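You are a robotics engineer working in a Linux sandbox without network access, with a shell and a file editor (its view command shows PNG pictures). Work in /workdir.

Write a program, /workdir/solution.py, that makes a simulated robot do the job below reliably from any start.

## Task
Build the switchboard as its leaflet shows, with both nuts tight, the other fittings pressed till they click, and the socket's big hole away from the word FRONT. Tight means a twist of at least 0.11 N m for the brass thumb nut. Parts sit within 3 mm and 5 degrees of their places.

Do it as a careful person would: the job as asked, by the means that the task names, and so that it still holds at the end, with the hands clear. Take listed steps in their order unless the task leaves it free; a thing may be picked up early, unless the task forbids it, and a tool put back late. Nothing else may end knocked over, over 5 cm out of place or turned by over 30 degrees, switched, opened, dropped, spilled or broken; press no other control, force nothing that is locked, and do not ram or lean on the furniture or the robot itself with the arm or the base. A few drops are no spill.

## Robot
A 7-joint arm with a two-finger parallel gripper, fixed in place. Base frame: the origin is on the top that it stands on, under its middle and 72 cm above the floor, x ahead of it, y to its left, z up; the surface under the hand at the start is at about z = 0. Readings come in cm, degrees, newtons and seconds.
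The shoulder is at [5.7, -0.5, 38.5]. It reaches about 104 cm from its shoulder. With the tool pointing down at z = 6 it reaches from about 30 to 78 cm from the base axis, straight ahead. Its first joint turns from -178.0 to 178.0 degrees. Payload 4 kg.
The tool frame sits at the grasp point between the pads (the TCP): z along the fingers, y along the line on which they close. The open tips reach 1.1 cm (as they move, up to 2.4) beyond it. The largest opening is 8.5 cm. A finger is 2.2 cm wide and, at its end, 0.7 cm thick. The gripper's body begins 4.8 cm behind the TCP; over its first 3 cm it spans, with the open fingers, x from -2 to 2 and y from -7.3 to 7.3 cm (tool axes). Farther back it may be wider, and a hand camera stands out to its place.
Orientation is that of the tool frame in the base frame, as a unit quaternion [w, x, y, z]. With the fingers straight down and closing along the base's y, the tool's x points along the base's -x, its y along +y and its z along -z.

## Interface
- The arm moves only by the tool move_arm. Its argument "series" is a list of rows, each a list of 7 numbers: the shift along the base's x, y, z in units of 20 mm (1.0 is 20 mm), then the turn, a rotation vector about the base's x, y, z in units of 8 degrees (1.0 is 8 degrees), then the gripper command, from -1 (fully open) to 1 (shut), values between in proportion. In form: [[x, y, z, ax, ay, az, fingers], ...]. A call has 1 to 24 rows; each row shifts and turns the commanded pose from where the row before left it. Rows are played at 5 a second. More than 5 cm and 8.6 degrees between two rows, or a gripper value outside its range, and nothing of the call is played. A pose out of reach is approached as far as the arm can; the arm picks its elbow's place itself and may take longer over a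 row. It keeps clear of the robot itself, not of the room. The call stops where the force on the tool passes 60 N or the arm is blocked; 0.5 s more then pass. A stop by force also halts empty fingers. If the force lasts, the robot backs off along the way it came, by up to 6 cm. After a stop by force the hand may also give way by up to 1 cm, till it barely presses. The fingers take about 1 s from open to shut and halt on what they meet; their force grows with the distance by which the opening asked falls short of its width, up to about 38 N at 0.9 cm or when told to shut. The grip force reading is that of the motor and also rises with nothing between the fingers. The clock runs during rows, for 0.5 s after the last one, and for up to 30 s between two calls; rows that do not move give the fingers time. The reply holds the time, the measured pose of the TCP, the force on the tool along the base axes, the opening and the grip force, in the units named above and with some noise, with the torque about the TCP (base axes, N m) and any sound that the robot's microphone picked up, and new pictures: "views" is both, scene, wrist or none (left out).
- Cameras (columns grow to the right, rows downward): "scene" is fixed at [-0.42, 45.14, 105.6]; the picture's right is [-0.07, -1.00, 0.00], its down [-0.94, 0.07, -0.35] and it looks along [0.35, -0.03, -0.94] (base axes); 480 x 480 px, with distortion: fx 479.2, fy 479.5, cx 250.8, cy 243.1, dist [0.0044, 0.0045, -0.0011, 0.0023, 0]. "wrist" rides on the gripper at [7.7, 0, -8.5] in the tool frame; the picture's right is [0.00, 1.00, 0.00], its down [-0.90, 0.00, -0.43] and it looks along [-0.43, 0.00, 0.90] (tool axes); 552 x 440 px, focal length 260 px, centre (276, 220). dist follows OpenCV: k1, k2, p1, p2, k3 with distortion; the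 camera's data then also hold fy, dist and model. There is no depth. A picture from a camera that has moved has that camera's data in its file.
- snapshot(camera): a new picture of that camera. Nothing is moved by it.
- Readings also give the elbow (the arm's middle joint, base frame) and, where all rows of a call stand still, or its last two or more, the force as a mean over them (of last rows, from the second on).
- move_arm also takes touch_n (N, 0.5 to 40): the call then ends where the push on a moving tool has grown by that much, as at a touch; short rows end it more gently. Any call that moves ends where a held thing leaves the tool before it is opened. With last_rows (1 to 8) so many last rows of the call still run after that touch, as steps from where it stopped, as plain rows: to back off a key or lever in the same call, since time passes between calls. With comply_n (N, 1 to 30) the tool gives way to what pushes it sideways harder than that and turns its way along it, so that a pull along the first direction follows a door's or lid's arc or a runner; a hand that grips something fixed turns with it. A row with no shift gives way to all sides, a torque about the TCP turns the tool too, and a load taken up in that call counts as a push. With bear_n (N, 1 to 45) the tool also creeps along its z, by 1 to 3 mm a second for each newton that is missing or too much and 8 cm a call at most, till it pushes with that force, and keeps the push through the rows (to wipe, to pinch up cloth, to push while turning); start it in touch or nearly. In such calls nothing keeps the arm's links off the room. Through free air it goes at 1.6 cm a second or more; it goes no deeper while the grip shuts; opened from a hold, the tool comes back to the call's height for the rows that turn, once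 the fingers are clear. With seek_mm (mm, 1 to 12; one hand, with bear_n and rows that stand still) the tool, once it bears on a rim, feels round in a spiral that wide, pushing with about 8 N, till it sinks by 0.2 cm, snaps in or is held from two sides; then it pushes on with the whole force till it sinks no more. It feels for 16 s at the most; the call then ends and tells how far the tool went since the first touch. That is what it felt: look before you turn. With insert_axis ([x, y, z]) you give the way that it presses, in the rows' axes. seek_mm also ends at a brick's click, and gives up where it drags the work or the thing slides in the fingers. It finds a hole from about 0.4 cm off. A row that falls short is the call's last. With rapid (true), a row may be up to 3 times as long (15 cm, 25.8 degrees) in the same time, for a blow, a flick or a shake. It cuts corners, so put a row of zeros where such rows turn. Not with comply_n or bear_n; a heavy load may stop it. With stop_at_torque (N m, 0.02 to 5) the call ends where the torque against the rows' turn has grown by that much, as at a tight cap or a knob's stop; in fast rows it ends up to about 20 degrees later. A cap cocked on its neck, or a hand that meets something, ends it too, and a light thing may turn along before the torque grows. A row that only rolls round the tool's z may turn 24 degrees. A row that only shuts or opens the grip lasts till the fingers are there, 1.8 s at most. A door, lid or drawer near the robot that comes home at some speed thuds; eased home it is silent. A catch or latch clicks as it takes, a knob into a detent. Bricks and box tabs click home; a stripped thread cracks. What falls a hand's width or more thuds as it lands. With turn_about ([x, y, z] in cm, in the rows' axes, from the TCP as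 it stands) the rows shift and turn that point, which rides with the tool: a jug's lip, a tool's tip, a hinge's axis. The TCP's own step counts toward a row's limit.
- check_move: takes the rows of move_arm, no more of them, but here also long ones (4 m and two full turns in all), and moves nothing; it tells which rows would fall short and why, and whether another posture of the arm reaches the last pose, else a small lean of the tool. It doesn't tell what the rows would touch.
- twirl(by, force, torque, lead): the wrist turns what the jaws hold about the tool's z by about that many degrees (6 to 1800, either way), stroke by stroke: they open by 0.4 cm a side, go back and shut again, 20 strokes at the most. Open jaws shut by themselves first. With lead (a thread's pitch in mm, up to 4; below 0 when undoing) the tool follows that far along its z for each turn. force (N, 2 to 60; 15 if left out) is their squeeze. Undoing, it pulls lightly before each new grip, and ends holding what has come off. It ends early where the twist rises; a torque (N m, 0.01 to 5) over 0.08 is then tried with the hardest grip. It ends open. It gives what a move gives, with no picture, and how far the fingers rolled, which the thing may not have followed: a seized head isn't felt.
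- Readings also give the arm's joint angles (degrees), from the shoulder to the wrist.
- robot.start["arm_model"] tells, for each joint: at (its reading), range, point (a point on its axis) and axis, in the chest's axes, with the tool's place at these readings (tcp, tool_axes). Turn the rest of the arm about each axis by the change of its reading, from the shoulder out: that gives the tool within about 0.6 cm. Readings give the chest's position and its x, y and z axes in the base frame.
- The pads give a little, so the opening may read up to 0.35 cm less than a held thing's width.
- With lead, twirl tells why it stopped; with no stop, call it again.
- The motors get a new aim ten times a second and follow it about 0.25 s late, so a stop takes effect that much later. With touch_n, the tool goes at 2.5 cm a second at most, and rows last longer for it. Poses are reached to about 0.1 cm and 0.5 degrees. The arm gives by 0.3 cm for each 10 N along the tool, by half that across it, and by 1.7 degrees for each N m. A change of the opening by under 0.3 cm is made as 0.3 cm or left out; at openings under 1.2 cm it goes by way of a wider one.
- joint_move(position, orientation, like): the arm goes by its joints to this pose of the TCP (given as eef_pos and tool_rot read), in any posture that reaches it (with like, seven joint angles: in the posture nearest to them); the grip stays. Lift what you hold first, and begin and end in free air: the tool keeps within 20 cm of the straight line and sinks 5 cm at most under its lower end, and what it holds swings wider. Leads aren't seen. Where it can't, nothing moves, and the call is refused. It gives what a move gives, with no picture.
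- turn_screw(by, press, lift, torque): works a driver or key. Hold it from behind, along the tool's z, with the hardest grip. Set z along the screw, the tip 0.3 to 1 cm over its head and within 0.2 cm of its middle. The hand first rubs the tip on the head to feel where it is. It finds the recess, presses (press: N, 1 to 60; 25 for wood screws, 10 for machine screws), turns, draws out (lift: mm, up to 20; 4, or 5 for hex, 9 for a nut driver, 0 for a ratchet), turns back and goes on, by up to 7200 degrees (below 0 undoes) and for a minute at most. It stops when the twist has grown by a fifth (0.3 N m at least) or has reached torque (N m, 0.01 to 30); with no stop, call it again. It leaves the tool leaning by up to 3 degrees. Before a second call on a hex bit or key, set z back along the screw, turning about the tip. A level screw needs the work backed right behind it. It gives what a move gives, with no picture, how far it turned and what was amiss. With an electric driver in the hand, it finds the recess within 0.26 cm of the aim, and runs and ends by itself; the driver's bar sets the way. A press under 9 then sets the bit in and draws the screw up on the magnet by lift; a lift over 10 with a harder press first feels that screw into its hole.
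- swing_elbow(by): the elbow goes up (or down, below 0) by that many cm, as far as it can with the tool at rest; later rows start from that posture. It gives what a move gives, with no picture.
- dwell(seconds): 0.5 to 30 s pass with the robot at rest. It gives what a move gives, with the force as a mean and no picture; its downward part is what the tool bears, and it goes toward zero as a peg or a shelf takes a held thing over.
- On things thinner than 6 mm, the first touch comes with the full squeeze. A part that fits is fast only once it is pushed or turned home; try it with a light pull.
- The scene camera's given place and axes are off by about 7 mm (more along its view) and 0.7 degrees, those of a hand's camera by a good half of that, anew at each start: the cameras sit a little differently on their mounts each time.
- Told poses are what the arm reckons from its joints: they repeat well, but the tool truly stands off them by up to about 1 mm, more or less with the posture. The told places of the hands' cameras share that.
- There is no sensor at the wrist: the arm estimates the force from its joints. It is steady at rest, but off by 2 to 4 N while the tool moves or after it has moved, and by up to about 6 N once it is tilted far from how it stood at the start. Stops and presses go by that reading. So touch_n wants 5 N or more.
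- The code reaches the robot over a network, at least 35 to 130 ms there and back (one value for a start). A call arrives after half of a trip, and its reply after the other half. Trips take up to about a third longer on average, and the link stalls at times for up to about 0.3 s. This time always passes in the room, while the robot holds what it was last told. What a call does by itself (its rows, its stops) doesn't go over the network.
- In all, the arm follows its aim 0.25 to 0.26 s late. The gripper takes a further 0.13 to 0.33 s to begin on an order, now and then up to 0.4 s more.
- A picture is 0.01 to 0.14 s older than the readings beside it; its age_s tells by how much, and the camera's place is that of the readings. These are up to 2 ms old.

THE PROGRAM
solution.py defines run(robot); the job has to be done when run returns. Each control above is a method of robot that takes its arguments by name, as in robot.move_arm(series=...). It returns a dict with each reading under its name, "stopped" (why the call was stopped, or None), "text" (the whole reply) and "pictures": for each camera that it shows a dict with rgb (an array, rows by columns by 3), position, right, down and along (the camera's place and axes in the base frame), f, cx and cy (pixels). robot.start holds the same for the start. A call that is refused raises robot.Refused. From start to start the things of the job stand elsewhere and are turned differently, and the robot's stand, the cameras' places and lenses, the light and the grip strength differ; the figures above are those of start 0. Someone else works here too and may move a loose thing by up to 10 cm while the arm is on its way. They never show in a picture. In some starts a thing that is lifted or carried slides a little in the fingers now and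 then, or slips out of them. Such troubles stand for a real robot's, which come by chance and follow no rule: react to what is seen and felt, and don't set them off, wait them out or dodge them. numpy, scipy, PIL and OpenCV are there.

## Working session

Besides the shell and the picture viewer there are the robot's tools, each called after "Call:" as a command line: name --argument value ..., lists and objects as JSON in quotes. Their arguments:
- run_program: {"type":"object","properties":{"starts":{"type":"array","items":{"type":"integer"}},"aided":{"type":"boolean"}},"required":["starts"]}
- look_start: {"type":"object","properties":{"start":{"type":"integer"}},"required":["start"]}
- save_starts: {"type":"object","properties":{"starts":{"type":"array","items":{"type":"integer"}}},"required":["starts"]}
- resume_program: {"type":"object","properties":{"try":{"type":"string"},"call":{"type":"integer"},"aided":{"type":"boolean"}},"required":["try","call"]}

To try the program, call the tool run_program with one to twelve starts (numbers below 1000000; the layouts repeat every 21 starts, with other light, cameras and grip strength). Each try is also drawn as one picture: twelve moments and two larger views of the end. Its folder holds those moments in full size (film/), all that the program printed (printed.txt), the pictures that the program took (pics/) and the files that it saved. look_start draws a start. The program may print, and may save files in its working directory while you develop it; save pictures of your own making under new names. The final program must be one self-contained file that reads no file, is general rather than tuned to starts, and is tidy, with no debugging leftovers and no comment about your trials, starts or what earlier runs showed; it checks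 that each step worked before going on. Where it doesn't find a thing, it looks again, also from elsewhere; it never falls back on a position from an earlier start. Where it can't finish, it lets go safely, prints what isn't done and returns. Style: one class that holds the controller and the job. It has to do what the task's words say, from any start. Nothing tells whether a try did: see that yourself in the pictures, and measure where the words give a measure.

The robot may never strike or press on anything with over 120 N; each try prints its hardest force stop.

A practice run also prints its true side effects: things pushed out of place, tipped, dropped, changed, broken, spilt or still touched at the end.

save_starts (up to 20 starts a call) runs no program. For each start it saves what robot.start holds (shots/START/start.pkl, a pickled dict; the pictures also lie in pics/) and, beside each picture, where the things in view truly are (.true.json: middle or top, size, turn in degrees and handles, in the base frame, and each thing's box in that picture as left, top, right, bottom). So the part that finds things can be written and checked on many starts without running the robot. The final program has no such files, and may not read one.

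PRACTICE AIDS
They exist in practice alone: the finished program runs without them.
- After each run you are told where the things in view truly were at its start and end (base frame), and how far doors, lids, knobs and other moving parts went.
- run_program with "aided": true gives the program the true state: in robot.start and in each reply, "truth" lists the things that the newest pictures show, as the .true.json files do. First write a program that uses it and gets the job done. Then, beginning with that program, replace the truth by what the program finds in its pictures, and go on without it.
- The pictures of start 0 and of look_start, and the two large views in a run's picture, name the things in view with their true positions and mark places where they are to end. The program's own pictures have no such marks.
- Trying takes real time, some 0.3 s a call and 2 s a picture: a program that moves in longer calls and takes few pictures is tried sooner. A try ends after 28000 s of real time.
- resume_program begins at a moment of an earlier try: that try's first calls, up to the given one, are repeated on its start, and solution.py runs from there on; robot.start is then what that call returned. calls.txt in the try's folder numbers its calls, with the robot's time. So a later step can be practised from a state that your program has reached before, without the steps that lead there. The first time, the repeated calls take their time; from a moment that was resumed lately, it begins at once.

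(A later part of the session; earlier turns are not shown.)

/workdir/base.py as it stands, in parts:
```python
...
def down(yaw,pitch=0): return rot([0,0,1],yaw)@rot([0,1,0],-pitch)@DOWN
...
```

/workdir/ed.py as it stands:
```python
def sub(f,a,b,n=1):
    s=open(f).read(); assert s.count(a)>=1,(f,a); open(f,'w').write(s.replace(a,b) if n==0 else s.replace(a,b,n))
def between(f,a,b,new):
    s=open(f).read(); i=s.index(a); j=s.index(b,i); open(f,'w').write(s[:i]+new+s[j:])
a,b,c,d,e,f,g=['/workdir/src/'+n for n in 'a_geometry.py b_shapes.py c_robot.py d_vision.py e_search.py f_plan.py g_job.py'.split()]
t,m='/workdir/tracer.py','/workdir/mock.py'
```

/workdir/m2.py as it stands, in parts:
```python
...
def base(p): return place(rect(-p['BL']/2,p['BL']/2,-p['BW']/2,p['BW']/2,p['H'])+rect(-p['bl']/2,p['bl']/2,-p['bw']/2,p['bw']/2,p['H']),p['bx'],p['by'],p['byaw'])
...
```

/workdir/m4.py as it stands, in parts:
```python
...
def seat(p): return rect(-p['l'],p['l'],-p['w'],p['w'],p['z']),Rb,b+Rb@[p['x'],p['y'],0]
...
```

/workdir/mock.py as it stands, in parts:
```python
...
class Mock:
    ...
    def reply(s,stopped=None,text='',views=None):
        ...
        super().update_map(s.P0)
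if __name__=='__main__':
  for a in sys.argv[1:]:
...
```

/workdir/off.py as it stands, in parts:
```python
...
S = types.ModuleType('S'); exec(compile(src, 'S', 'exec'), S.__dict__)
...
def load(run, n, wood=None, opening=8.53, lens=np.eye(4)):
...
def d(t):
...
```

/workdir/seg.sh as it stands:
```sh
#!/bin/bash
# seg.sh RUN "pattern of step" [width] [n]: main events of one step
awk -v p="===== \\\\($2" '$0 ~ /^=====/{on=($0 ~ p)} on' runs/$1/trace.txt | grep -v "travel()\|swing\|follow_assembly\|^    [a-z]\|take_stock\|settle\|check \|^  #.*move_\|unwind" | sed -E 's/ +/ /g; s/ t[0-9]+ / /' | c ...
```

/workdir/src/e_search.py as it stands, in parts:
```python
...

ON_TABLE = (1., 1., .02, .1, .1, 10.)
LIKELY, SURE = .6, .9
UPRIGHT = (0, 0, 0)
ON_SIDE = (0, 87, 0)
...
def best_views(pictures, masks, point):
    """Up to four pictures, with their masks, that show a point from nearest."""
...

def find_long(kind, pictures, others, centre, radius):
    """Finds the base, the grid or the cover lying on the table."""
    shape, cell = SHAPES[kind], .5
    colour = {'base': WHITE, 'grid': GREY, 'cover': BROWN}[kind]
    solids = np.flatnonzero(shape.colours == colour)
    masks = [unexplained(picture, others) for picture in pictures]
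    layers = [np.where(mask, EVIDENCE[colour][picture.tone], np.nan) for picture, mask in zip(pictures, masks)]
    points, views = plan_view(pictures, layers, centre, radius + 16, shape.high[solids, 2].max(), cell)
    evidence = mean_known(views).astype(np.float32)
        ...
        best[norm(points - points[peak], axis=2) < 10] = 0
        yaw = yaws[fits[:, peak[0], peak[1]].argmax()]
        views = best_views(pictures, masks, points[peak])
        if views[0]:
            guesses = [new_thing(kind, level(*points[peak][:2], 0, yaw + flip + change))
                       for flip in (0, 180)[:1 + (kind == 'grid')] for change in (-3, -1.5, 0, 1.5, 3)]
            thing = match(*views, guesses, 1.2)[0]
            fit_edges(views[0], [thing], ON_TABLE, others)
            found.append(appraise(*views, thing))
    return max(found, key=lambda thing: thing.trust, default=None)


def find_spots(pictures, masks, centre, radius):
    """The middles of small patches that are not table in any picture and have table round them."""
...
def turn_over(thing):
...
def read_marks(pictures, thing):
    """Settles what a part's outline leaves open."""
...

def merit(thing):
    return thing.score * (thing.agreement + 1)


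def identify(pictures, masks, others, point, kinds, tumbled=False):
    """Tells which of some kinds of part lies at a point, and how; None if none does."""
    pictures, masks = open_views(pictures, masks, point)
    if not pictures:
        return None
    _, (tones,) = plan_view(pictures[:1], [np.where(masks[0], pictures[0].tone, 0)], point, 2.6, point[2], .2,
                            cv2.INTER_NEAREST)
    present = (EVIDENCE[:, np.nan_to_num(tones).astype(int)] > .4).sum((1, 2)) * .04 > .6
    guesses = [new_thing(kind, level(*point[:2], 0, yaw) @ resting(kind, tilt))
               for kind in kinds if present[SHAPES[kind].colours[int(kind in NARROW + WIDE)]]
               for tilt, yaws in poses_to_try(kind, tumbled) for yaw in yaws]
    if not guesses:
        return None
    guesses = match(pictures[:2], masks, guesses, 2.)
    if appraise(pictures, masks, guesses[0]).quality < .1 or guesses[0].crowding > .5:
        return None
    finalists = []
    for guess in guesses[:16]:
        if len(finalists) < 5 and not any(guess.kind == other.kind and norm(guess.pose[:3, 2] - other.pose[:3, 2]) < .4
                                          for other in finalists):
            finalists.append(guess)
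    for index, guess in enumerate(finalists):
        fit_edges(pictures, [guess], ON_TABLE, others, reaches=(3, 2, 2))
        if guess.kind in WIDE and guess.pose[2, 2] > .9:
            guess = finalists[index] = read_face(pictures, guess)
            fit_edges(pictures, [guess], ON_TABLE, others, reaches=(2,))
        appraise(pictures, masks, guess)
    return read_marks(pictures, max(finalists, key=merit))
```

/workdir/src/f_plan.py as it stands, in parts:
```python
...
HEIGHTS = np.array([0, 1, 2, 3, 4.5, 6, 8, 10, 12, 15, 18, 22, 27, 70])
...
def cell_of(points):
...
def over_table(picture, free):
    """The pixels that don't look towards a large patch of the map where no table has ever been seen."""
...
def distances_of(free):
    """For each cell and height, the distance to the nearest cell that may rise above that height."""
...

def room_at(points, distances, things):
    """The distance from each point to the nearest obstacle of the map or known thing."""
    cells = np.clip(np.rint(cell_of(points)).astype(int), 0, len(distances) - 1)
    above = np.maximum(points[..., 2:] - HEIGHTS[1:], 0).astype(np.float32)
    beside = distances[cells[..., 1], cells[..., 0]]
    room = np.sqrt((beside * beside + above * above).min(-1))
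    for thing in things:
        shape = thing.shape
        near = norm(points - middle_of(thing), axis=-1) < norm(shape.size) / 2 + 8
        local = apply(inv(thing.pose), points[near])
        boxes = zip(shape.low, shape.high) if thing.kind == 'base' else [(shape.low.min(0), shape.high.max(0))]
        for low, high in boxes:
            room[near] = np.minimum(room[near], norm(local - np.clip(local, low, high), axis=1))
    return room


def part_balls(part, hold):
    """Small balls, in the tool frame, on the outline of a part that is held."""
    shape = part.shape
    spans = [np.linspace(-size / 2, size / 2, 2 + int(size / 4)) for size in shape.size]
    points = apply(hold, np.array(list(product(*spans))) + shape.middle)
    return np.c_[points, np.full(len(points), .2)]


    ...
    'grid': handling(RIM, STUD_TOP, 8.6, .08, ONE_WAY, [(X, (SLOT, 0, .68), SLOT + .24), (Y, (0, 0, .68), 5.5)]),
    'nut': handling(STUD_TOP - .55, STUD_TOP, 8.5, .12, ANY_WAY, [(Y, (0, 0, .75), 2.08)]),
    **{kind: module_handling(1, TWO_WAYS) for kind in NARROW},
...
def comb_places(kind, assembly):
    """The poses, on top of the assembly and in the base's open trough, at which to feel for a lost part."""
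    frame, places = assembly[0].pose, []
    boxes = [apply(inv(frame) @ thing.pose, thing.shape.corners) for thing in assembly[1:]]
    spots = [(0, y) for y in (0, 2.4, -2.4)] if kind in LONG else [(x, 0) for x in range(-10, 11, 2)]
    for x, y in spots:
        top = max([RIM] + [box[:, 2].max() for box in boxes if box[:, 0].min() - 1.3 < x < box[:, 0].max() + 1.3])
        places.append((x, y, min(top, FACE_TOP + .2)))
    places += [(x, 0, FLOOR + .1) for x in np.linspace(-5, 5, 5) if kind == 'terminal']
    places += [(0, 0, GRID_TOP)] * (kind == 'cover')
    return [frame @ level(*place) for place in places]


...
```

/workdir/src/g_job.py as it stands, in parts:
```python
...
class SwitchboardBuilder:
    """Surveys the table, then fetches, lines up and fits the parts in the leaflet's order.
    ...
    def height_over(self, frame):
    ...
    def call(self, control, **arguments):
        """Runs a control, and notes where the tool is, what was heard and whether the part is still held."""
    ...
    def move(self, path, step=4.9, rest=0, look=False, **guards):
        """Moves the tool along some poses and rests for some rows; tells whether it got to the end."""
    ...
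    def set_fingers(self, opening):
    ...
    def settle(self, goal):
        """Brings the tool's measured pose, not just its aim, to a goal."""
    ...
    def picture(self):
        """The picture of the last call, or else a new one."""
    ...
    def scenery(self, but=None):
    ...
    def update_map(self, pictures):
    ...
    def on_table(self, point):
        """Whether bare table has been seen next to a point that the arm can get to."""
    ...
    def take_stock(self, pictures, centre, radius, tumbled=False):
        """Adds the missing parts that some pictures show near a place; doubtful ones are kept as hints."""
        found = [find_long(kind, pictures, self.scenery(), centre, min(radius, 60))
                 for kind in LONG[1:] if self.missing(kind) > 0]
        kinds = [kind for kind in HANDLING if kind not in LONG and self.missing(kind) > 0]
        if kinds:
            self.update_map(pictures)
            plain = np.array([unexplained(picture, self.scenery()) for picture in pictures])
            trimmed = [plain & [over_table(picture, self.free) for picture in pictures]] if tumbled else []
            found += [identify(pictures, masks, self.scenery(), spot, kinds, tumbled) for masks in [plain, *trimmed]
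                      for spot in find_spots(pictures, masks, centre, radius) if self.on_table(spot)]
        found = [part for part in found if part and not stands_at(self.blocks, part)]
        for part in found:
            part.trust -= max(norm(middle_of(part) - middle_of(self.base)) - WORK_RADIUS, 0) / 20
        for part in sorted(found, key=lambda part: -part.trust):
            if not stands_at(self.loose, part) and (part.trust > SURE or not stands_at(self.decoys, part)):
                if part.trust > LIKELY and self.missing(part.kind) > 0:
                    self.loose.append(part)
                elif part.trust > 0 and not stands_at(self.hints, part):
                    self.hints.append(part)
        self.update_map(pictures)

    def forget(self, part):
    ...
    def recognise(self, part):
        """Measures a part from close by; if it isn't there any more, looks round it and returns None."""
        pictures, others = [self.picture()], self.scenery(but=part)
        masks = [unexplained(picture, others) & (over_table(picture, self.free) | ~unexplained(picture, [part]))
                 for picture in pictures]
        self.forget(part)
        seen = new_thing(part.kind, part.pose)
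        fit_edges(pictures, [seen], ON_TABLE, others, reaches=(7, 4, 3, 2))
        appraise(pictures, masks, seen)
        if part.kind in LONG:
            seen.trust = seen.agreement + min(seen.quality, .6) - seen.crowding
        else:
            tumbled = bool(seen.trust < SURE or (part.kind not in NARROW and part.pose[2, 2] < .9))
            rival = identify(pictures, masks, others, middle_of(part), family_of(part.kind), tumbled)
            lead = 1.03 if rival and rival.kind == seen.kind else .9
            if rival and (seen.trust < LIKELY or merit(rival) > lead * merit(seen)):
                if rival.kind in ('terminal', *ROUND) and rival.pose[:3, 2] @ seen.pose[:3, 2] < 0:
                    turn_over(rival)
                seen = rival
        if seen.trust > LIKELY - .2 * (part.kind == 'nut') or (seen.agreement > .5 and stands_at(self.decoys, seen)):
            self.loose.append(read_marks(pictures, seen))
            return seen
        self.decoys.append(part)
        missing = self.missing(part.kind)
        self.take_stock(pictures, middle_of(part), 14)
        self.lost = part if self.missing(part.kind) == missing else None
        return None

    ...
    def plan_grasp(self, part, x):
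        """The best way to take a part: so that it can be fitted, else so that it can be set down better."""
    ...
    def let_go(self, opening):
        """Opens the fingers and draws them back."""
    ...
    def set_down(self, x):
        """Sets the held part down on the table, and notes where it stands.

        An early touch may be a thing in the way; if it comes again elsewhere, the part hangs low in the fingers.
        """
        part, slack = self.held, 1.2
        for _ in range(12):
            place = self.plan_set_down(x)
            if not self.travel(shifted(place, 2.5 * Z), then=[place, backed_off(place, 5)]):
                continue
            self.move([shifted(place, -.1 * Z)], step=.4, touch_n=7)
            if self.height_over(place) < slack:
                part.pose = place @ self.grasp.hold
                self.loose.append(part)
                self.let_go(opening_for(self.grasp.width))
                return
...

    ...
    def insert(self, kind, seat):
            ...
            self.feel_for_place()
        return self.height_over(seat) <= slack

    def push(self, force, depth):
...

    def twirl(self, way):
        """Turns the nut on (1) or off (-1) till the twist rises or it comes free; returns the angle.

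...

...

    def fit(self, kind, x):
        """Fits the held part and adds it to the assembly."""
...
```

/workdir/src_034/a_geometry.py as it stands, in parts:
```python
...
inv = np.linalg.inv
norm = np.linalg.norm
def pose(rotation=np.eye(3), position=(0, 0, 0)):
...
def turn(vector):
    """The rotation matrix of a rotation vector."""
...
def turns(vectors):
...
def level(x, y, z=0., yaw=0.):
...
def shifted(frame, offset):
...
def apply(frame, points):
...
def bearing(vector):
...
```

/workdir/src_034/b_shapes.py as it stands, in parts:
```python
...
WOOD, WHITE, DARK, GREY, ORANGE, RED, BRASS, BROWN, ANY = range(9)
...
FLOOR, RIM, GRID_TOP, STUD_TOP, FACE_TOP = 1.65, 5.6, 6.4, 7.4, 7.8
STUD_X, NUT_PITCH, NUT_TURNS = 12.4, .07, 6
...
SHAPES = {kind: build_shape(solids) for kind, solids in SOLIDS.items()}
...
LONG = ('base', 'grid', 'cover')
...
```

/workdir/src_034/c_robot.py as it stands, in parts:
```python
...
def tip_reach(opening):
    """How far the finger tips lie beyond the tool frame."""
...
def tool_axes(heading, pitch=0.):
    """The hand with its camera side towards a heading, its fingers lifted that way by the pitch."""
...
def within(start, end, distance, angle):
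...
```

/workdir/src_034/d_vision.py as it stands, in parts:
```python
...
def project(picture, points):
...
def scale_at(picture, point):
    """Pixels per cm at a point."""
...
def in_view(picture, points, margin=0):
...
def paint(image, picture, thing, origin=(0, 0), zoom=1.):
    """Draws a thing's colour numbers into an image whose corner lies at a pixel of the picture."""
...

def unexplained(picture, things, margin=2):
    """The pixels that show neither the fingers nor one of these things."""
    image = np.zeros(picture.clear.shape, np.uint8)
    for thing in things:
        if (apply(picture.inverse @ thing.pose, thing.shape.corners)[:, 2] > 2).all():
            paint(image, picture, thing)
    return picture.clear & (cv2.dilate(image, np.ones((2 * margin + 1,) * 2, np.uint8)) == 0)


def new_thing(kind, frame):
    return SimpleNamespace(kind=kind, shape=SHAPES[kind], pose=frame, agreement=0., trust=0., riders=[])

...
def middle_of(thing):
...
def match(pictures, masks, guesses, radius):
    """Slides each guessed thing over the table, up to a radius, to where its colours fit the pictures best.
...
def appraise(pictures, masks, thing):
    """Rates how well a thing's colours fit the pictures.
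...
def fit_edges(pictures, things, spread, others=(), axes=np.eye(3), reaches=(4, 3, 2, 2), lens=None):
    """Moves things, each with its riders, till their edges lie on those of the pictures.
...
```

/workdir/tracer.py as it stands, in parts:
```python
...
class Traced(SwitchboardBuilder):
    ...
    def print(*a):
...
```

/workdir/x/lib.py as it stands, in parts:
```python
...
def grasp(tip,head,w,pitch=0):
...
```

```bash
cd /workdir && ./seg.sh 036_start160 "'nut" 170 70; grep TRUE runs/036_start160/trace.txt | grep nut | cut -c1-400
```

```text
===== ('nut', -12.4) t=161.7
#76 plan_grasp() -> grasp[ 56. 25. 3. 4. 7. -26.] fin1 p-8 sk0 w2.1 c6 
#78 recognise() -> nut[16.09 18.75 0.45] y0.1 up1.00 ag0.40 tr0.89 
#78 plan_grasp() -> grasp[ 56. 25. 3. 4. 7. -26.] fin1 p-8 sk0 w2.1 c5 
#83 take() -> True w2.07 [0.15 0. 2.61] rot[-7.97 0. -0. ]
DROP nut row 6/12 at [-8.69 -1.56 11.18]
!! #85 travel: DROP
#89 search(nut, -12.4) -> None 
#89 plan_grasp() -> grasp[ 66. 37. 3. -0. 0. -66.] fin1 p0 sk0 w2.1 c7 
#91 recognise() -> nut[20.89 34.13 0.45] y-0.2 up1.00 ag0.58 tr1.06 
#91 plan_grasp() -> grasp[ 66. 37. 3. 0. 0. -67.] fin1 p0 sk0 w2.1 c5 
#96 take() -> True w2.04 [-0.08 0. 2.54] rot[-0. 0. -0.]
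#98 measure_hold(pic) -> True [-0.14 -0.06 2.61] rot[ 0.33 -0.01 -0. ] nut[25.92 44.5 8.88] y-172.0 up1.00 ag0.70 tr1.06
#103 insert() -> True left[ 0.03 -0.03 -0.15]
 #107 twirl {} z9.73 F[-0.8, 0.1, 1.1] w0.0 fingers rolled: 0.0 | strokes: 0 | stopped: the jaws are shut, and hold nothing
 #108 twirl {} z9.73 F[-0.7, 0.0, 0.9] w0.0 fingers rolled: 0.0 | strokes: 0 | stopped: the jaws are shut, and hold nothing
#110 tighten(P[26.07 44.38 9.46][ -0. -0. -58.]) -> False 
!! #110 complete: the nut is not fast
#233 comb_assembly(nut, [25.96 44.39 0. ]) -> False 
#233 search(nut, -12.4) -> None 
#233 plan_grasp() -> grasp[74. 57. 3. -8. 2. 76.] fin1 p-8 sk0 w2.1 c4 
#235 recognise() -> nut[25.66 52.21 0.45] y0.8 up1.00 ag0.69 tr1.28 
#235 plan_grasp() -> grasp[74. 57. 3. -8. 2. 77.] fin1 p-8 sk0 w2.1 c3 
#240 take() -> True w2.04 [0.17 0. 2.77] rot[-7.97 0. -0. ]
#242 measure_hold(pic) -> True [0.23 0. 2.78] rot[-7.88 -0. -0. ] nut[25.91 44.42 9.05] y-51.8 up1.00 ag0.80 tr1.28
#248 insert() -> True left[-1.23 0.7 0.32]
 #252 twirl {} z8.92 F[0.9, -0.2, 2.3] w0.0 fingers rolled: 270.0 | strokes: 2 | stopped: the grip shut on nothing
 #255 twirl {} z9.13 F[0.2, 0.7, 0.4] w0.0 fingers rolled: 0.0 | strokes: 0 | stopped: the jaws are shut, and hold nothing
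 #256 twirl {} z9.13 F[0.2, 0.7, 0.4] w0.0 fingers rolled: 0.0 | strokes: 0 | stopped: the jaws are shut, and hold nothing
#258 tighten(P[25.92 44.58 9.64][-7. 4. 58.]) -> False 
!! #258 complete: the nut is not fast
TRUE ('nut', -12.4) [([-20.1, 0.8, 0.5], 1), ([11.7, -13.4, 0.5], 0), ([33.5, -3.7, 0.5], 0), ([34.3, 2.3, 0.5], 0), ([11.6, -13.1, 3.7], 0), ([-2.9, -6.5, 0.5], 180), ([
FAILED ('nut', -12.4)
===== ('nut', 12.4) t=544.2
#262 search(nut, 12.4) -> None 
#262 plan_grasp() -> grasp[ 56. 54. 3. 7. 5. -56.] fin1 p-8 sk0 w2.1 c8 
#264 recognise() -> nut[32.24 44.85 0.45] y-0.5 up1.00 ag0.66 tr1.06 
#264 plan_grasp() -> grasp[ 55. 54. 3. 7. 4. -56.] fin1 p-8 sk0 w2.1 c6 
#269 take() -> True w2.07 [0.03 0. 2.66] rot[-7.97 0. -0. ]
DROP nut row 5/13 at [ 4.39 4.13 10.05]
!! #271 travel: DROP
#276 search(nut, 12.4) -> None 
#276 plan_grasp() -> grasp[ 46. 44. 3. 6. 6. -46.] fin1 p-8 sk0 w2.1 c244 
#278 recognise() -> nut[32.45 31.74 0.45] y-0.7 up1.00 ag0.63 tr0.84 
#278 plan_grasp() -> grasp[ 46. 44. 3. 6. 6. -46.] fin1 p-8 sk0 w2.1 c243 
!! #281 take: the fingers met something on the way to the nut
#282 plan_grasp() -> grasp[ 50. 41. 3. 0. 0. 129.] fin1 p0 sk0 w2.1 c253 
#285 recognise() -> None 
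#290 search(nut, 12.4) -> None 
#290 plan_grasp() -> grasp[ 50. 41. 3. 0. 0. 130.] fin1 p0 sk0 w2.1 c250 
#292 recognise() -> nut[32.49 31.76 0.45] y0.0 up1.00 ag0.70 tr0.10 
#292 plan_grasp() -> grasp[ 50. 41. 3. 0. 0. 130.] fin1 p0 sk0 w2.1 c248 
!! #295 take: the fingers met something on the way to the nut
TRUE ('nut', 12.4) [([-11.9, 6.2, 0.5], 0), ([-12.3, -1.6, 6.9], 180), ([34.3, 2.7, 0.5], 0), ([33.5, -3.3, 0.5], 0), ([-12.0, 6.5, 3.8], 0), ([1.2, 4.7, 0.5], 0)]
FAILED ('nut', 12.4)
TRUE ('nut', -12.4) [([-20.1, 0.8, 0.5], 1), ([11.7, -13.4, 0.5], 0), ([33.5, -3.7, 0.5], 0), ([34.3, 2.3, 0.5], 0), ([11.6, -13.1, 3.7], 0), ([-2.9, -6.5, 0.5], 180), ([-3.0, -6.5, 3.8], 180), ([-12.3, -0.0, 7.8], 0), ([-12.2, -0.0, 6.9], 180), ([-20.3, 0.5, 3.7], 1), ([-12.2, 0.1, 9.2], 1), ([-13.1, -1.0, 7.7], 2), ([-13.4, -1.1, 7.4], 44), ([-11.9, 6.3, 0.5], 0), ([-12.4, -1.5, 6.9], 180)]
TRUE ('nut', 12.4) [([-11.9, 6.2, 0.5], 0), ([-12.3, -1.6, 6.9], 180), ([34.3, 2.7, 0.5], 0), ([33.5, -3.3, 0.5], 0), ([-12.0, 6.5, 3.8], 0), ([1.2, 4.7, 0.5], 0)]
```

```bash
cd /workdir && cat > e52.py <<'E'
from ed import *
between(g, '    def twirl(self, way):', '    def fit(self', '''    def twirl(self, way, height):
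        """Turns the nut on (1) or off (-1) till the twist rises or it comes free; returns the number of turns.

        The hand creeps along the stud as it twirls, so its height is set anew every few strokes.
        """
        angle = 0
        for _ in range(8):
            self.call('twirl', by=450 * way, force=15, lead=NUT_PITCH * 10 * way, torque=.2)
            angle += abs(self.reply['fingers rolled'])
            if 'nothing' in (self.reply['stopped'] or ''):
                self.set_fingers(self.opening)
            elif self.reply['stopped']:
                break
            self.move([shifted(self.tool, Z * (height - self.tool[2, 3]))], rest=1)
        return angle / 360

    def tighten(self, seat):
        """Lets the nut sit on its stud, and twirls it down; tells whether it got tight at the thread's end.

        A nut that binds early or never gets tight is taken off again; one that only spins is upside down.
        """
        nut, self.held, width = self.held, None, self.grasp.width
        self.set_fingers(width + .9)
        nut.pose = level(*nut.pose[:2, 3], GRID_TOP)
        start = pose(tool_axes(bearing(seat[:3, 0])), nut.pose[:3, 3] + Z * (.2 + tip_reach(width)))
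        self.settle(start)
        turned = self.twirl(1, start[2, 3])
        tight = turned > .7 * NUT_TURNS and 'rose to the torque' in (self.reply['stopped'] or '')
        if not tight:
            if turned - self.twirl(-1, start[2, 3]) > NUT_TURNS:
                turn_over(nut)
            if abs(self.reply['grip_width'] - width) < .3:
                self.held, self.opening = nut, 0
                self.grasp.hold = self.grasp.first_hold = inv(start) @ nut.pose
                raise RuntimeError('the nut does not run down its stud')
        self.let_go(width + 1.2)
        return tight

''')
sub(g, "        return self.height_over(seat) <= slack\n", "        return self.height_over(seat) <= slack and within(self.tool, seat, 1, 20)\n")
sub(f, "ANY_WAY, [(Y, (0, 0, .75), 2.08)]),", "ANY_WAY, [(Y, (0, 0, .75), 2.08), (Y, (.7, 0, .75), 2.08)]),")
sub(f, "[(x, 0) for x in range(-10, 11, 2)]", "[(x, 0) for x in np.linspace(-STUD_X, STUD_X, 13)]")
E
PYTHONPATH=. python3 e52.py; grep -h "insert() -> True" runs/03[1236]*/trace.txt | sed -E 's/.*left\[//; s/\]//' | python3 -c "
import sys,numpy as np
A=np.array([l.split() for l in sys.stdin],float); n=np.linalg.norm(A,axis=1); print(len(A),A[np.argsort(-n)[:8]])"
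cat > cv.py <<'E'
from off import *
import pickle, sys
sys.modules['sol']=S
def builder(st):
    b=S.SwitchboardBuilder.__new__(S.SwitchboardBuilder); b.__dict__.update(st); b.distances=S.distances_of(b.free); return b
def caps(run): return pickle.load(open(f'v/cap_{run}.pkl','rb'))
if __name__=='__main__':
    out=[]
    for run,loc,h in (('036_start161',(15.4,2.8,1.7),4),('036_start162',(-9.1,5.5,1.4),4),('036_start166',(-5.3,-17,1.2),18)):
        row=[]
        for kind,n,st,P,a in caps(run):
            p=S.apply(st['base'].pose,loc); vis=[q for q in P if S.in_view(q,p[None])[0] and S.scale_at(q,p)>7]
            if vis: print(run,kind,n,len(vis),[x if not hasattr(x,'kind') else d(x) for x in (a if kind=='stock' else [a])])
            for q in vis:
                u,v=S.project(q,p); k=120/(h*S.scale_at(q,p))
                im=cv2.warpAffine(q.rgb[...,::-1].copy(),np.array([[k,0,120-u*k],[0,k,120-v*k]]),(240,240),flags=cv2.INTER_CUBIC); cv2.putText(im,f'{kind} {n}',(3,14),0,.5,(0,255,0),1); row.append(im)
        out.append(np.hstack((row+[np.zeros((240,240,3),np.uint8)]*6)[:6]))
    cv2.imwrite('v/a.png',np.vstack(out))
E
python3 cv.py
```

```text
423 [[-1.23  0.7   0.32]
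 [ 0.2  -0.14 -0.71]
 [ 0.25  0.23  0.56]
 [ 0.26  0.48 -0.36]
 [ 0.57 -0.23 -0.15]
 [-0.59 -0.04 -0.05]
 [ 0.42 -0.07  0.41]
 [-0.    0.01  0.57]]
036_start161 stock 242 2 [array([30.05, 43.83,  0.  ]), 24]
036_start161 stock 246 1 [array([ 8.4 , 49.94,  0.  ]), 24]
036_start161 stock 258 2 [array([16.8 , 21.43,  0.  ]), 24]
036_start161 stock 262 2 [array([28.05,  9.47,  0.  ]), 24]
036_start161 stock 266 1 [array([55.35,  8.03,  0.  ]), 24]
036_start161 stock 270 1 [array([28.98, -6.92,  0.  ]), 24]
036_start162 stock 766 1 [array([56.08,  5.67,  0.  ]), 24]
036_start162 stock 774 2 [array([49.94, 23.86,  0.  ]), 24]
036_start162 stock 782 1 [array([19.24, 20.01,  0.  ]), 24]
036_start162 stock 786 2 [array([35.03, 40.71,  0.  ]), 24]
036_start162 rec 788 1 ['knob[35.92 46.5   0.75] z[-0. -0. -1.] ag0.41 q0.68 cr0.25 si0.81 tr0.76']
036_start162 stock 788 1 [array([35.92, 46.5 ,  0.75]), 14]
036_start162 stock 792 2 [array([35.92, 46.5 ,  0.  ]), 24]
036_start162 stock 796 2 [array([35.06, 40.69,  0.  ]), 24]
036_start162 stock 801 2 [array([47.43, 62.52,  0.  ]), 24]
036_start162 stock 805 1 [array([14.28, 49.31,  0.  ]), 24]
036_start162 stock 809 1 [array([49.95, 23.84,  0.  ]), 24]
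036_start162 stock 813 1 [array([23.54, 72.92,  0.  ]), 24]
036_start162 stock 817 1 [array([19.26, 20.01,  0.  ]), 24]
036_start162 stock 832 1 [array([-2.45, 74.52,  0.  ]), 24]
036_start166 rec 62 1 ['grid[ 8.63 40.58  0.42] z[ 0. -0.  1.] ag0.75 q0.48 cr0.31 si0.85 tr0.71']
036_start166 stock 74 2 [array([16.77, 39.81,  0.  ]), 24]
036_start166 rec 76 1 ['grid[13.59 40.68  0.42] z[ 0. -0.  1.] ag0.53 q0.59 cr0.25 si0.79 tr0.86']
036_start166 stock 76 1 [array([13.59, 40.68,  0.42]), 14]
036_start166 stock 80 2 [array([13.59, 40.68,  0.  ]), 24]
036_start166 stock 84 2 [array([15.4 , 49.11,  0.  ]), 24]
036_start166 stock 89 2 [array([ 3.84, 23.9 ,  0.  ]), 24]
036_start166 stock 94 1 [array([19.71, 19.7 ,  0.  ]), 24]
036_start166 stock 98 1 [array([35.97, 40.02,  0.  ]), 24]
036_start166 stock 120 1 [array([50.48, 22.83,  0.  ]), 24]
```

View /workdir/v/a.png

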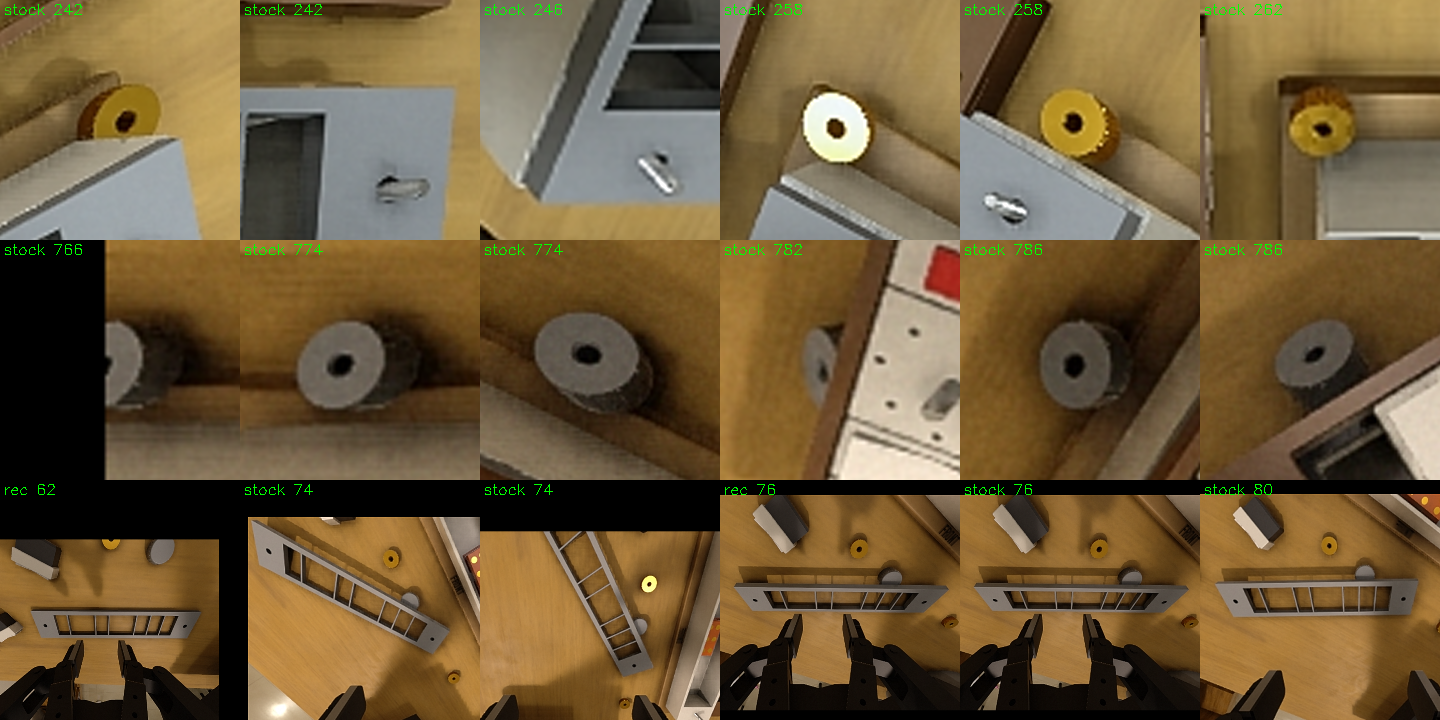

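```bash
cd /workdir && cat > e53.py <<'E'
from ed import *
sub(d, '''def unexplained(picture, things, margin=2):
    """The pixels that show neither the fingers nor one of these things."""
''', '''def unexplained(picture, things, margin=2, bare=WOOD):
    """The pixels that show neither the fingers nor one of these things; their faces of one colour may count as bare."""
''')
sub(d, "            paint(image, picture, thing)\n    return picture.clear", "            paint(image, picture, thing)\n    image[image == bare] = 0\n    return picture.clear")
sub(e, "ON_TABLE = (1., 1., .02, .1, .1, 10.)\n", "ON_TABLE = (1., 1., .02, .1, .1, 10.)\nPROPPED = (1., 1., 1., 15., 15., 10.)\n")
s=open(e).read()
s+='''

def prop_up(pictures, masks, others, part):
    """Tries whether a part that fits badly when flat on the table lies on, or leans against, some other thing."""
    pictures, masks = best_views(pictures, masks, middle_of(part))
    corners = apply(part.pose, part.shape.corners)
    if part.trust > 1.15 or len(pictures) < 2 or distance_to(others, corners).min() > 2:
        return part
    axes = np.linalg.svd((corners - middle_of(part))[:, :2], full_matrices=False)[2] @ np.eye(3)[:2]
    options, pivot = [part], pose(position=middle_of(part))
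    for lift, tilt in product((0, 1.2), [0 * Z, *axes * 25, *axes * -25][:5 - 0]):
        frame = pivot @ pose(turn(tilt)) @ inv(pivot) @ part.pose
        frame = shifted(frame, Z * (lift - apply(frame, part.shape.corners)[:, 2].min()))
        guess = match(pictures[:2], masks, [new_thing(part.kind, frame)], 1.5)[0]
        fit_edges(pictures, [guess], PROPPED, others, reaches=(5, 3, 2, 2))
        lowest = apply(guess.pose, part.shape.corners)[:, 2].min()
        appraise(pictures, masks, guess).trust -= .15 + max(-lowest, lowest - 1.5, 0)
        options.append(guess)
    return read_marks(pictures, max(options, key=lambda option: option.trust))
'''
open(e,'w').write(s)
between(f, "def room_at(", "def part_balls(", '''def room_at(points, distances, things):
    """The distance from each point to the nearest obstacle of the map or known thing."""
    cells = np.clip(np.rint(cell_of(points)).astype(int), 0, len(distances) - 1)
    above = np.maximum(points[..., 2:] - HEIGHTS[1:], 0).astype(np.float32)
    beside = distances[cells[..., 1], cells[..., 0]]
    return np.minimum(np.sqrt((beside * beside + above * above).min(-1)), distance_to(things, points))


''')
sub(e, "def merit(thing):", '''def distance_to(things, points):
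    """The distance from each point to the nearest of some things; 99 if they are all far."""
    distance = np.full(points.shape[:-1], 99.)
    for thing in things:
        shape = thing.shape
        near = norm(points - middle_of(thing), axis=-1) < norm(shape.size) / 2 + 8
        local = apply(inv(thing.pose), points[near])
        boxes = zip(shape.low, shape.high) if thing.kind == 'base' else [(shape.low.min(0), shape.high.max(0))]
        for low, high in boxes:
            distance[near] = np.minimum(distance[near], norm(local - np.clip(local, low, high), axis=1))
    return distance


def merit(thing):''')
E
PYTHONPATH=. python3 e53.py; cat > pu.py <<'E'
from cv import *
import time
for run,loc,kind in (('036_start161',(15.4,2.8,1.7),'nut'),('036_start162',(-9.1,5.5,1.4),'knob'),('036_start166',(-5.3,-17,1.2),'grid')):
    for k,n,st,P,a in caps(run):
        if k!='stock' or len(P)<2: continue
        b=builder(st); p=S.apply(b.base.pose,loc); centre,radius=a[:2]; b.update_map(P); sc=b.scenery()
        plain=np.array([S.unexplained(q,sc) for q in P]); trim=np.array([S.unexplained(q,sc,bare=S.ANY)&S.over_table(q,b.free) for q in P])
        t0=time.time()
        if kind in S.LONG: F=[S.find_long(kind,P,sc,centre,radius)]
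        else: F=[S.identify(P,trim,sc,spot,[kind],True) for spot in S.find_spots(P,trim,centre,radius) if b.on_table(spot)]
        for t in F:
            if not t: continue
            u=S.prop_up(P,trim,sc,t)
            near=S.norm(S.middle_of(t)-p)<4
            if near or u.trust>.3: print(run[-3:],n,'TRUE' if near else 'false',d(t),'\n      ->',d(u) if u is not t else '',p if near else '',f'{time.time()-t0:.1f}s')
E
python3 pu.py
```

```text
161 242 TRUE nut[28.61 23.65  0.45] z[0. 0. 1.] ag0.65 q0.80 cr0.04 si0.36 tr0.74 
      ->  [28.95 24.37  1.7 ] 1.0s
161 258 TRUE nut[29.54 24.5   1.03] z[ 0.97 -0.23 -0.  ] ag0.45 q0.70 cr0.23 si0.93 tr0.82 
      -> nut[29.14 24.58  1.37] z[ 0.86 -0.25 -0.46] ag0.51 q0.75 cr0.14 si0.89 tr0.82 [29.01 24.28  1.7 ] 1.1s
161 262 TRUE nut[29.04 24.68  1.03] z[0.32 0.95 0.  ] ag0.36 q0.87 cr0.26 si0.90 tr0.70 
      -> nut[28.98 24.59  1.5 ] z[ 0.21  0.91 -0.35] ag0.52 q0.84 cr0.21 si0.82 tr0.76 [29.01 24.36  1.7 ] 1.1s
162 741 false knob[28.8   8.32  1.32] z[0.98 0.19 0.  ] ag0.41 q0.40 cr0.07 si1.00 tr0.73 
      ->   0.8s
162 741 false knob[34.53  8.48  1.32] z[ 0.57  0.82 -0.  ] ag0.35 q0.42 cr0.13 si1.00 tr0.64 
      ->   0.8s
162 748 false knob[20.1  -4.02  1.32] z[ 0.94 -0.34 -0.  ] ag0.46 q0.39 cr0.41 si0.76 tr0.44 
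      ->   1.3s
162 748 false knob[28.68  8.43  1.32] z[ 0.52  0.85 -0.  ] ag0.39 q0.47 cr0.10 si1.00 tr0.75 
      ->   1.3s
162 748 false knob[34.59  8.63  1.32] z[ 0.05 -1.    0.  ] ag0.35 q0.10 cr0.11 si1.00 tr0.34 
      ->   1.3s
162 752 false knob[28.75  8.41  1.32] z[0.96 0.28 0.  ] ag0.38 q0.41 cr0.07 si1.00 tr0.71 
      ->   0.6s
162 752 false knob[34.48  8.56  1.32] z[0.52 0.86 0.  ] ag0.37 q0.47 cr0.12 si1.00 tr0.72 
      ->   0.6s
162 758 false knob[56.08  5.67  1.32] z[ 0.08 -1.   -0.  ] ag0.60 q0.93 cr0.25 si0.50 tr0.76 
      ->   0.7s
162 758 false knob[28.78  8.61  1.32] z[1.   0.08 0.  ] ag0.44 q0.40 cr0.07 si1.00 tr0.77 
      ->   0.7s
162 758 false knob[34.52  8.55  1.32] z[0.53 0.85 0.  ] ag0.37 q0.46 cr0.11 si1.00 tr0.72 
      ->   0.7s
162 766 false knob[34.99  8.36  1.32] z[-0. -1. -0.] ag0.34 q0.16 cr0.07 si1.00 tr0.43 
      ->   0.5s
162 770 false knob[34.43  8.3   1.32] z[-0.04 -1.   -0.  ] ag0.36 q0.19 cr0.14 si1.00 tr0.41 
      ->   0.4s
162 778 false knob[28.7   8.53  1.32] z[-0.06 -1.   -0.  ] ag0.34 q0.51 cr0.10 si1.00 tr0.75 
      ->   1.0s
162 778 false knob[34.42  8.55  1.32] z[0.97 0.25 0.  ] ag0.35 q0.28 cr0.16 si1.00 tr0.48 
      ->   1.0s
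162 786 TRUE knob[35.81 46.65  0.75] z[-0.  0. -1.] ag0.46 q0.71 cr0.39 si0.89 tr0.67 
      -> knob[35.75 46.36  1.43] z[-0.55  0.   -0.83] ag0.67 q0.70 cr0.33 si0.89 tr0.79 [36.   46.33  1.4 ] 1.1s
162 792 TRUE knob[35.86 46.46  0.75] z[-0. -0. -1.] ag0.46 q0.83 cr0.32 si0.95 tr0.74 
      -> knob[35.88 46.39  1.59] z[-0.43  0.14 -0.89] ag0.66 q0.76 cr0.24 si0.96 tr0.86 [35.95 46.24  1.4 ] 0.9s
162 796 TRUE knob[35.86 46.49  0.75] z[-0.  0. -1.] ag0.43 q0.72 cr0.32 si0.91 tr0.72 
      -> knob[35.67 46.27  1.56] z[-0.57  0.04 -0.82] ag0.70 q0.76 cr0.25 si0.90 tr0.91 [35.88 46.3   1.4 ] 0.8s
162 801 TRUE knob[35.88 46.12  1.32] z[0.7  0.71 0.  ] ag0.53 q0.82 cr0.35 si1.00 tr0.79 
      ->  [36.07 46.29  1.4 ] 1.0s
162 809 false knob[35.58  8.7   1.32] z[ 0. -1.  0.] ag0.34 q0.04 cr0.02 si1.00 tr0.36 
      ->   0.1s
162 828 false knob[28.85  8.35  1.32] z[ 0. -1. -0.] ag0.39 q0.50 cr0.13 si1.00 tr0.76 
      ->   0.9s
162 828 false knob[34.54  8.6   1.32] z[ 0.05 -1.   -0.  ] ag0.31 q0.31 cr0.14 si1.00 tr0.49 
      ->   0.9s
166 74 TRUE grid[13.59 40.68  0.42] z[ 0. -0.  1.] ag0.53 q0.59 cr0.25 si0.79 tr0.86 
      -> grid[13.57 40.63  1.25] z[-0.27 -0.16  0.95] ag0.84 q0.80 cr0.07 si0.81 tr1.21 [13.43 40.41  1.2 ] 3.9s
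166 80 TRUE grid[13.58 40.63  0.42] z[-0. -0.  1.] ag0.53 q0.59 cr0.27 si0.81 tr0.85 
      -> grid[13.56 40.65  1.26] z[-0.26 -0.16  0.95] ag0.86 q0.80 cr0.08 si0.81 tr1.23 [13.41 40.45  1.2 ] 3.4s
166 84 TRUE grid[13.57 40.39  0.4 ] z[-0.  0.  1.] ag0.49 q0.55 cr0.30 si0.93 tr0.73 
      -> grid[13.56 40.64  1.24] z[-0.27 -0.16  0.95] ag0.77 q0.78 cr0.09 si0.92 tr1.13 [13.41 40.48  1.2 ] 4.3s
166 89 TRUE grid[13.93 41.17  0.41] z[ 0. -0.  1.] ag0.47 q0.47 cr0.37 si0.80 tr0.57 
      -> grid[13.54 40.6   1.34] z[-0.27 -0.17  0.95] ag0.82 q0.78 cr0.13 si0.79 tr1.14 [13.47 40.5   1.2 ] 3.9s
166 94 TRUE grid[13.62 40.82  0.4 ] z[-0.  0.  1.] ag0.40 q0.46 cr0.26 si0.63 tr0.60 
      ->  [13.41 40.36  1.2 ] 1.2s
166 98 TRUE grid[13.63 40.68  0.4 ] z[0. 0. 1.] ag0.54 q0.33 cr0.40 si0.69 tr0.47 
      -> grid[13.9  40.83  1.41] z[-0.16 -0.11  0.98] ag0.74 q0.56 cr0.31 si0.66 tr0.84 [13.41 40.42  1.2 ] 3.1s
```

```bash
cd /workdir && cat > e54.py <<'E'
from ed import *
s=open(e).read(); s=s[:s.index('\n\ndef prop_up(')]; open(e,'w').write(s)
sub(e, 'def identify(', '''def prop_up(pictures, masks, others, part):
    """Tries whether a part that fits badly when flat on the table lies on, or leans against, some other thing."""
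    corners, pivot = apply(part.pose, part.shape.corners), pose(position=middle_of(part))
    if part.trust > 1.15 or len(pictures) < 2 or distance_to(others, corners).min() > 2:
        return part
    axes = np.linalg.svd((corners - middle_of(part))[:, :2], full_matrices=False)[2] @ np.eye(3)[:2]
    tilts = axes * (4 if part.kind in LONG else 25, 25)[0] if False else axes * [[25], [4 if part.kind in LONG else 25]]
    options = [part]
    for lift, tilt in product((0, 1.2), [0 * Z, *tilts, *-tilts]):
        frame = pivot @ pose(turn(tilt)) @ inv(pivot) @ part.pose
        frame = shifted(frame, Z * (lift - apply(frame, part.shape.corners)[:, 2].min()))
        guess = match(pictures[:2], masks, [new_thing(part.kind, frame, propped=True)], 1.5)[0]
        fit_edges(pictures, [guess], PROPPED, others, reaches=(5, 3, 2, 2))
        lowest = apply(guess.pose, part.shape.corners)[:, 2].min()
        appraise(pictures, masks, guess).trust -= .15 + max(-lowest, lowest - 1.5, 0)
        options.append(guess)
    return max(options, key=lambda option: option.trust)


def identify(''')
sub(e, "axes * (4 if part.kind in LONG else 25, 25)[0] if False else ", "")
sub(e, '''        appraise(pictures, masks, guess)
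    return read_marks''', '''        appraise(pictures, masks, guess)
    if tumbled:
        finalists = [prop_up(pictures, masks, others, guess) for guess in finalists]
    return read_marks''')
sub(e, 'def find_long(kind, pictures, others, centre, radius):', 'def find_long(kind, pictures, others, centre, radius, tumbled=False):')
sub(e, "            found.append(appraise(*views, thing))\n", "            appraise(*views, thing)\n            found.append(prop_up(*views, others, thing) if tumbled else thing)\n")
sub(d, '''def new_thing(kind, frame):
    return SimpleNamespace(kind=kind, shape=SHAPES[kind], pose=frame, agreement=0., trust=0., riders=[])''',
'''def new_thing(kind, frame, propped=False):
    return SimpleNamespace(kind=kind, shape=SHAPES[kind], pose=frame, propped=propped, agreement=0., trust=0.,
                           riders=[])''')
sub(g, "centre, min(radius, 60))", "centre, min(radius, 60), tumbled)")
between(g, "            plain = np.array([unexplained", "        found = [part for part in found if", '''            plain = [unexplained(picture, self.scenery()) for picture in pictures]
            close = [unexplained(picture, self.scenery(), bare=ANY) & over_table(picture, self.free)
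                     for picture in pictures if tumbled]
            found += [identify(pictures, masks, self.scenery(), spot, kinds, tumbled)
                      for masks in filter(None, (plain, close))
                      for spot in find_spots(pictures, masks, centre, radius) if self.on_table(spot)]
''')
between(g, "        masks = [unexplained(picture, others) & (over", "        fit_edges(pictures, [seen]", '''        masks = [np.where(unexplained(picture, [part]), unexplained(picture, others) & over_table(picture, self.free),
                          unexplained(picture, others, bare=ANY)) for picture in pictures]
        self.forget(part)
        seen = new_thing(part.kind, part.pose, part.propped)
''')
sub(g, "lead = 1.03 if rival and rival.kind == seen.kind else .9", "lead = 1.3 if part.propped else 1.03 if rival and rival.kind == seen.kind else .9")
sub(g, "                part.pose = place @ self.grasp.hold\n", "                part.pose, part.propped = place @ self.grasp.hold, False\n")
E
PYTHONPATH=. python3 e54.py; cat > pu.py <<'E'
from cv import *
import time
for run,loc,kind in (('036_start161',(15.4,2.8,1.7),'nut'),('036_start162',(-9.1,5.5,1.4),'knob'),('036_start166',(-5.3,-17,1.2),'grid')):
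    last=None
    for k,n,st,P,a in caps(run):
        b=builder(st); p=S.apply(b.base.pose,loc)
        if k=='rec':
            if last and S.norm(S.middle_of(a)-p)<3:
                b.picture=lambda:P[0]; b.loose=[x for x in b.loose if x.kind!=kind]+[last]; print('   REC',d(b.recognise(last)))
            continue
        if len(P)<2: continue
        t0=time.time(); old=list(b.loose); b.decoys=[]; b.take_stock(P,*a[:2],tumbled=True)
        for t in b.loose:
            if not any(t is o for o in old):
                near=S.norm(S.middle_of(t)-p)<4
                if near:
                    last=t; b.reply={'joint angles':[0]*7}; g=b.plan_grasp(t,0)
                print(run[-3:],n,'TRUE' if near else 'false',d(t),t.propped,f'{time.time()-t0:.1f}s', (f'fin{g.final} p{g.pitch} c{g.cost:.0f}' if g else None) if near else '')
E
python3 pu.py
```

```text
161 242 TRUE nut[28.61 23.65  0.45] z[0. 0. 1.] ag0.65 q0.80 cr0.04 si0.36 tr0.74 False 5.5s finTrue p-8 c245
161 258 TRUE nut[28.99 24.52  1.64] z[ 0.63  0.68 -0.38] ag0.57 q0.74 cr0.14 si0.89 tr0.88 True 4.5s finFalse p-8 c469
161 262 TRUE nut[28.96 24.43  1.65] z[-0.03  0.01  1.  ] ag0.57 q0.79 cr0.19 si0.83 tr0.84 True 5.2s finTrue p8 c11
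162 741 false knob[28.8   8.32  1.32] z[0.98 0.19 0.  ] ag0.41 q0.40 cr0.07 si1.00 tr0.73 False 1.7s 
162 748 false knob[28.68  8.43  1.32] z[ 0.52  0.85 -0.  ] ag0.39 q0.47 cr0.10 si1.00 tr0.75 False 2.3s 
162 752 false knob[34.48  8.56  1.32] z[0.52 0.86 0.  ] ag0.37 q0.47 cr0.12 si1.00 tr0.72 False 1.5s 
162 758 false knob[28.78  8.61  1.32] z[1.   0.08 0.  ] ag0.44 q0.40 cr0.07 si1.00 tr0.77 False 1.9s 
162 778 false knob[28.7   8.53  1.32] z[-0.06 -1.   -0.  ] ag0.34 q0.51 cr0.10 si1.00 tr0.75 False 1.4s 
162 786 TRUE knob[35.74 46.37  1.45] z[-0.56  0.   -0.83] ag0.69 q0.76 cr0.22 si0.72 tr0.91 True 7.8s finFalse p0 c456
   REC None
162 792 TRUE knob[35.8  46.32  1.64] z[-0.79  0.06 -0.61] ag0.61 q0.86 cr0.16 si0.78 tr0.91 True 8.8s finFalse p8 c226
162 796 TRUE knob[35.67 46.3   1.51] z[-0.57  0.02 -0.82] ag0.72 q0.78 cr0.18 si0.75 tr0.99 True 7.7s finFalse p-16 c311
162 801 TRUE knob[35.88 46.12  1.32] z[0.7  0.71 0.  ] ag0.53 q0.82 cr0.35 si1.00 tr0.79 False 9.9s finFalse p33 c433
162 828 false knob[28.85  8.35  1.32] z[ 0. -1. -0.] ag0.39 q0.50 cr0.13 si1.00 tr0.76 False 1.9s 
166 74 TRUE grid[13.57 40.63  1.25] z[-0.27 -0.16  0.95] ag0.84 q0.80 cr0.07 si0.81 tr1.21 True 2.7s finTrue p-8 c6
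   REC grid[13.57 40.64  1.25] z[-0.27 -0.16  0.95] ag0.89 q0.74 cr0.10 si0.97 tr1.39
166 80 TRUE grid[13.56 40.65  1.27] z[-0.26 -0.16  0.95] ag0.86 q0.80 cr0.08 si0.81 tr1.23 True 2.2s finTrue p-8 c5
166 84 TRUE grid[13.56 40.64  1.24] z[-0.27 -0.16  0.95] ag0.77 q0.78 cr0.09 si0.92 tr1.13 True 2.8s finTrue p-8 c6
166 89 TRUE grid[13.53 40.6   1.34] z[-0.27 -0.17  0.95] ag0.82 q0.78 cr0.13 si0.79 tr1.14 True 2.8s finTrue p8 c5
```

```bash
cd /workdir && cat > pu2.py <<'E'
from cv import *
C=caps('036_start162'); last=None
for k,n,st,P,a in C:
    b=builder(st)
    if k=='stock' and n==786: b.decoys=[]; b.take_stock(P,*a[:2],tumbled=True); last=b.loose[-1]; print(d(last))
    if k=='rec' and n==788:
        others=[x for x in b.scenery() if x.kind!='knob']; q=P[0]
        masks=[np.where(S.unexplained(q,[last]),S.unexplained(q,others)&S.over_table(q,b.free),S.unexplained(q,others,bare=S.ANY))]
        seen=S.new_thing('knob',last.pose); S.fit_edges(P,[seen],S.ON_TABLE,others,reaches=(7,4,3,2)); print(d(S.appraise(P,masks,seen)))
        print(d(S.identify(P,masks,others,S.middle_of(last),['knob'],True)))
        im=q.rgb[...,::-1].copy(); im[~masks[0]]//=2
        for p in S.project(q,S.apply(seen.pose,seen.shape.corners)): im[int(p[1]),int(p[0])]=(0,255,0)
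        cv2.imwrite('v/a.png',cv2.resize(im,None,fx=1.6,fy=1.6))
E
python3 pu2.py
```

```text
knob[35.74 46.37  1.45] z[-0.56  0.   -0.83] ag0.69 q0.76 cr0.22 si0.72 tr0.91
knob[35.67 46.32  1.45] z[-0.56 -0.   -0.83] ag0.50 q0.80 cr0.66 si1.00 tr0.45
None
```

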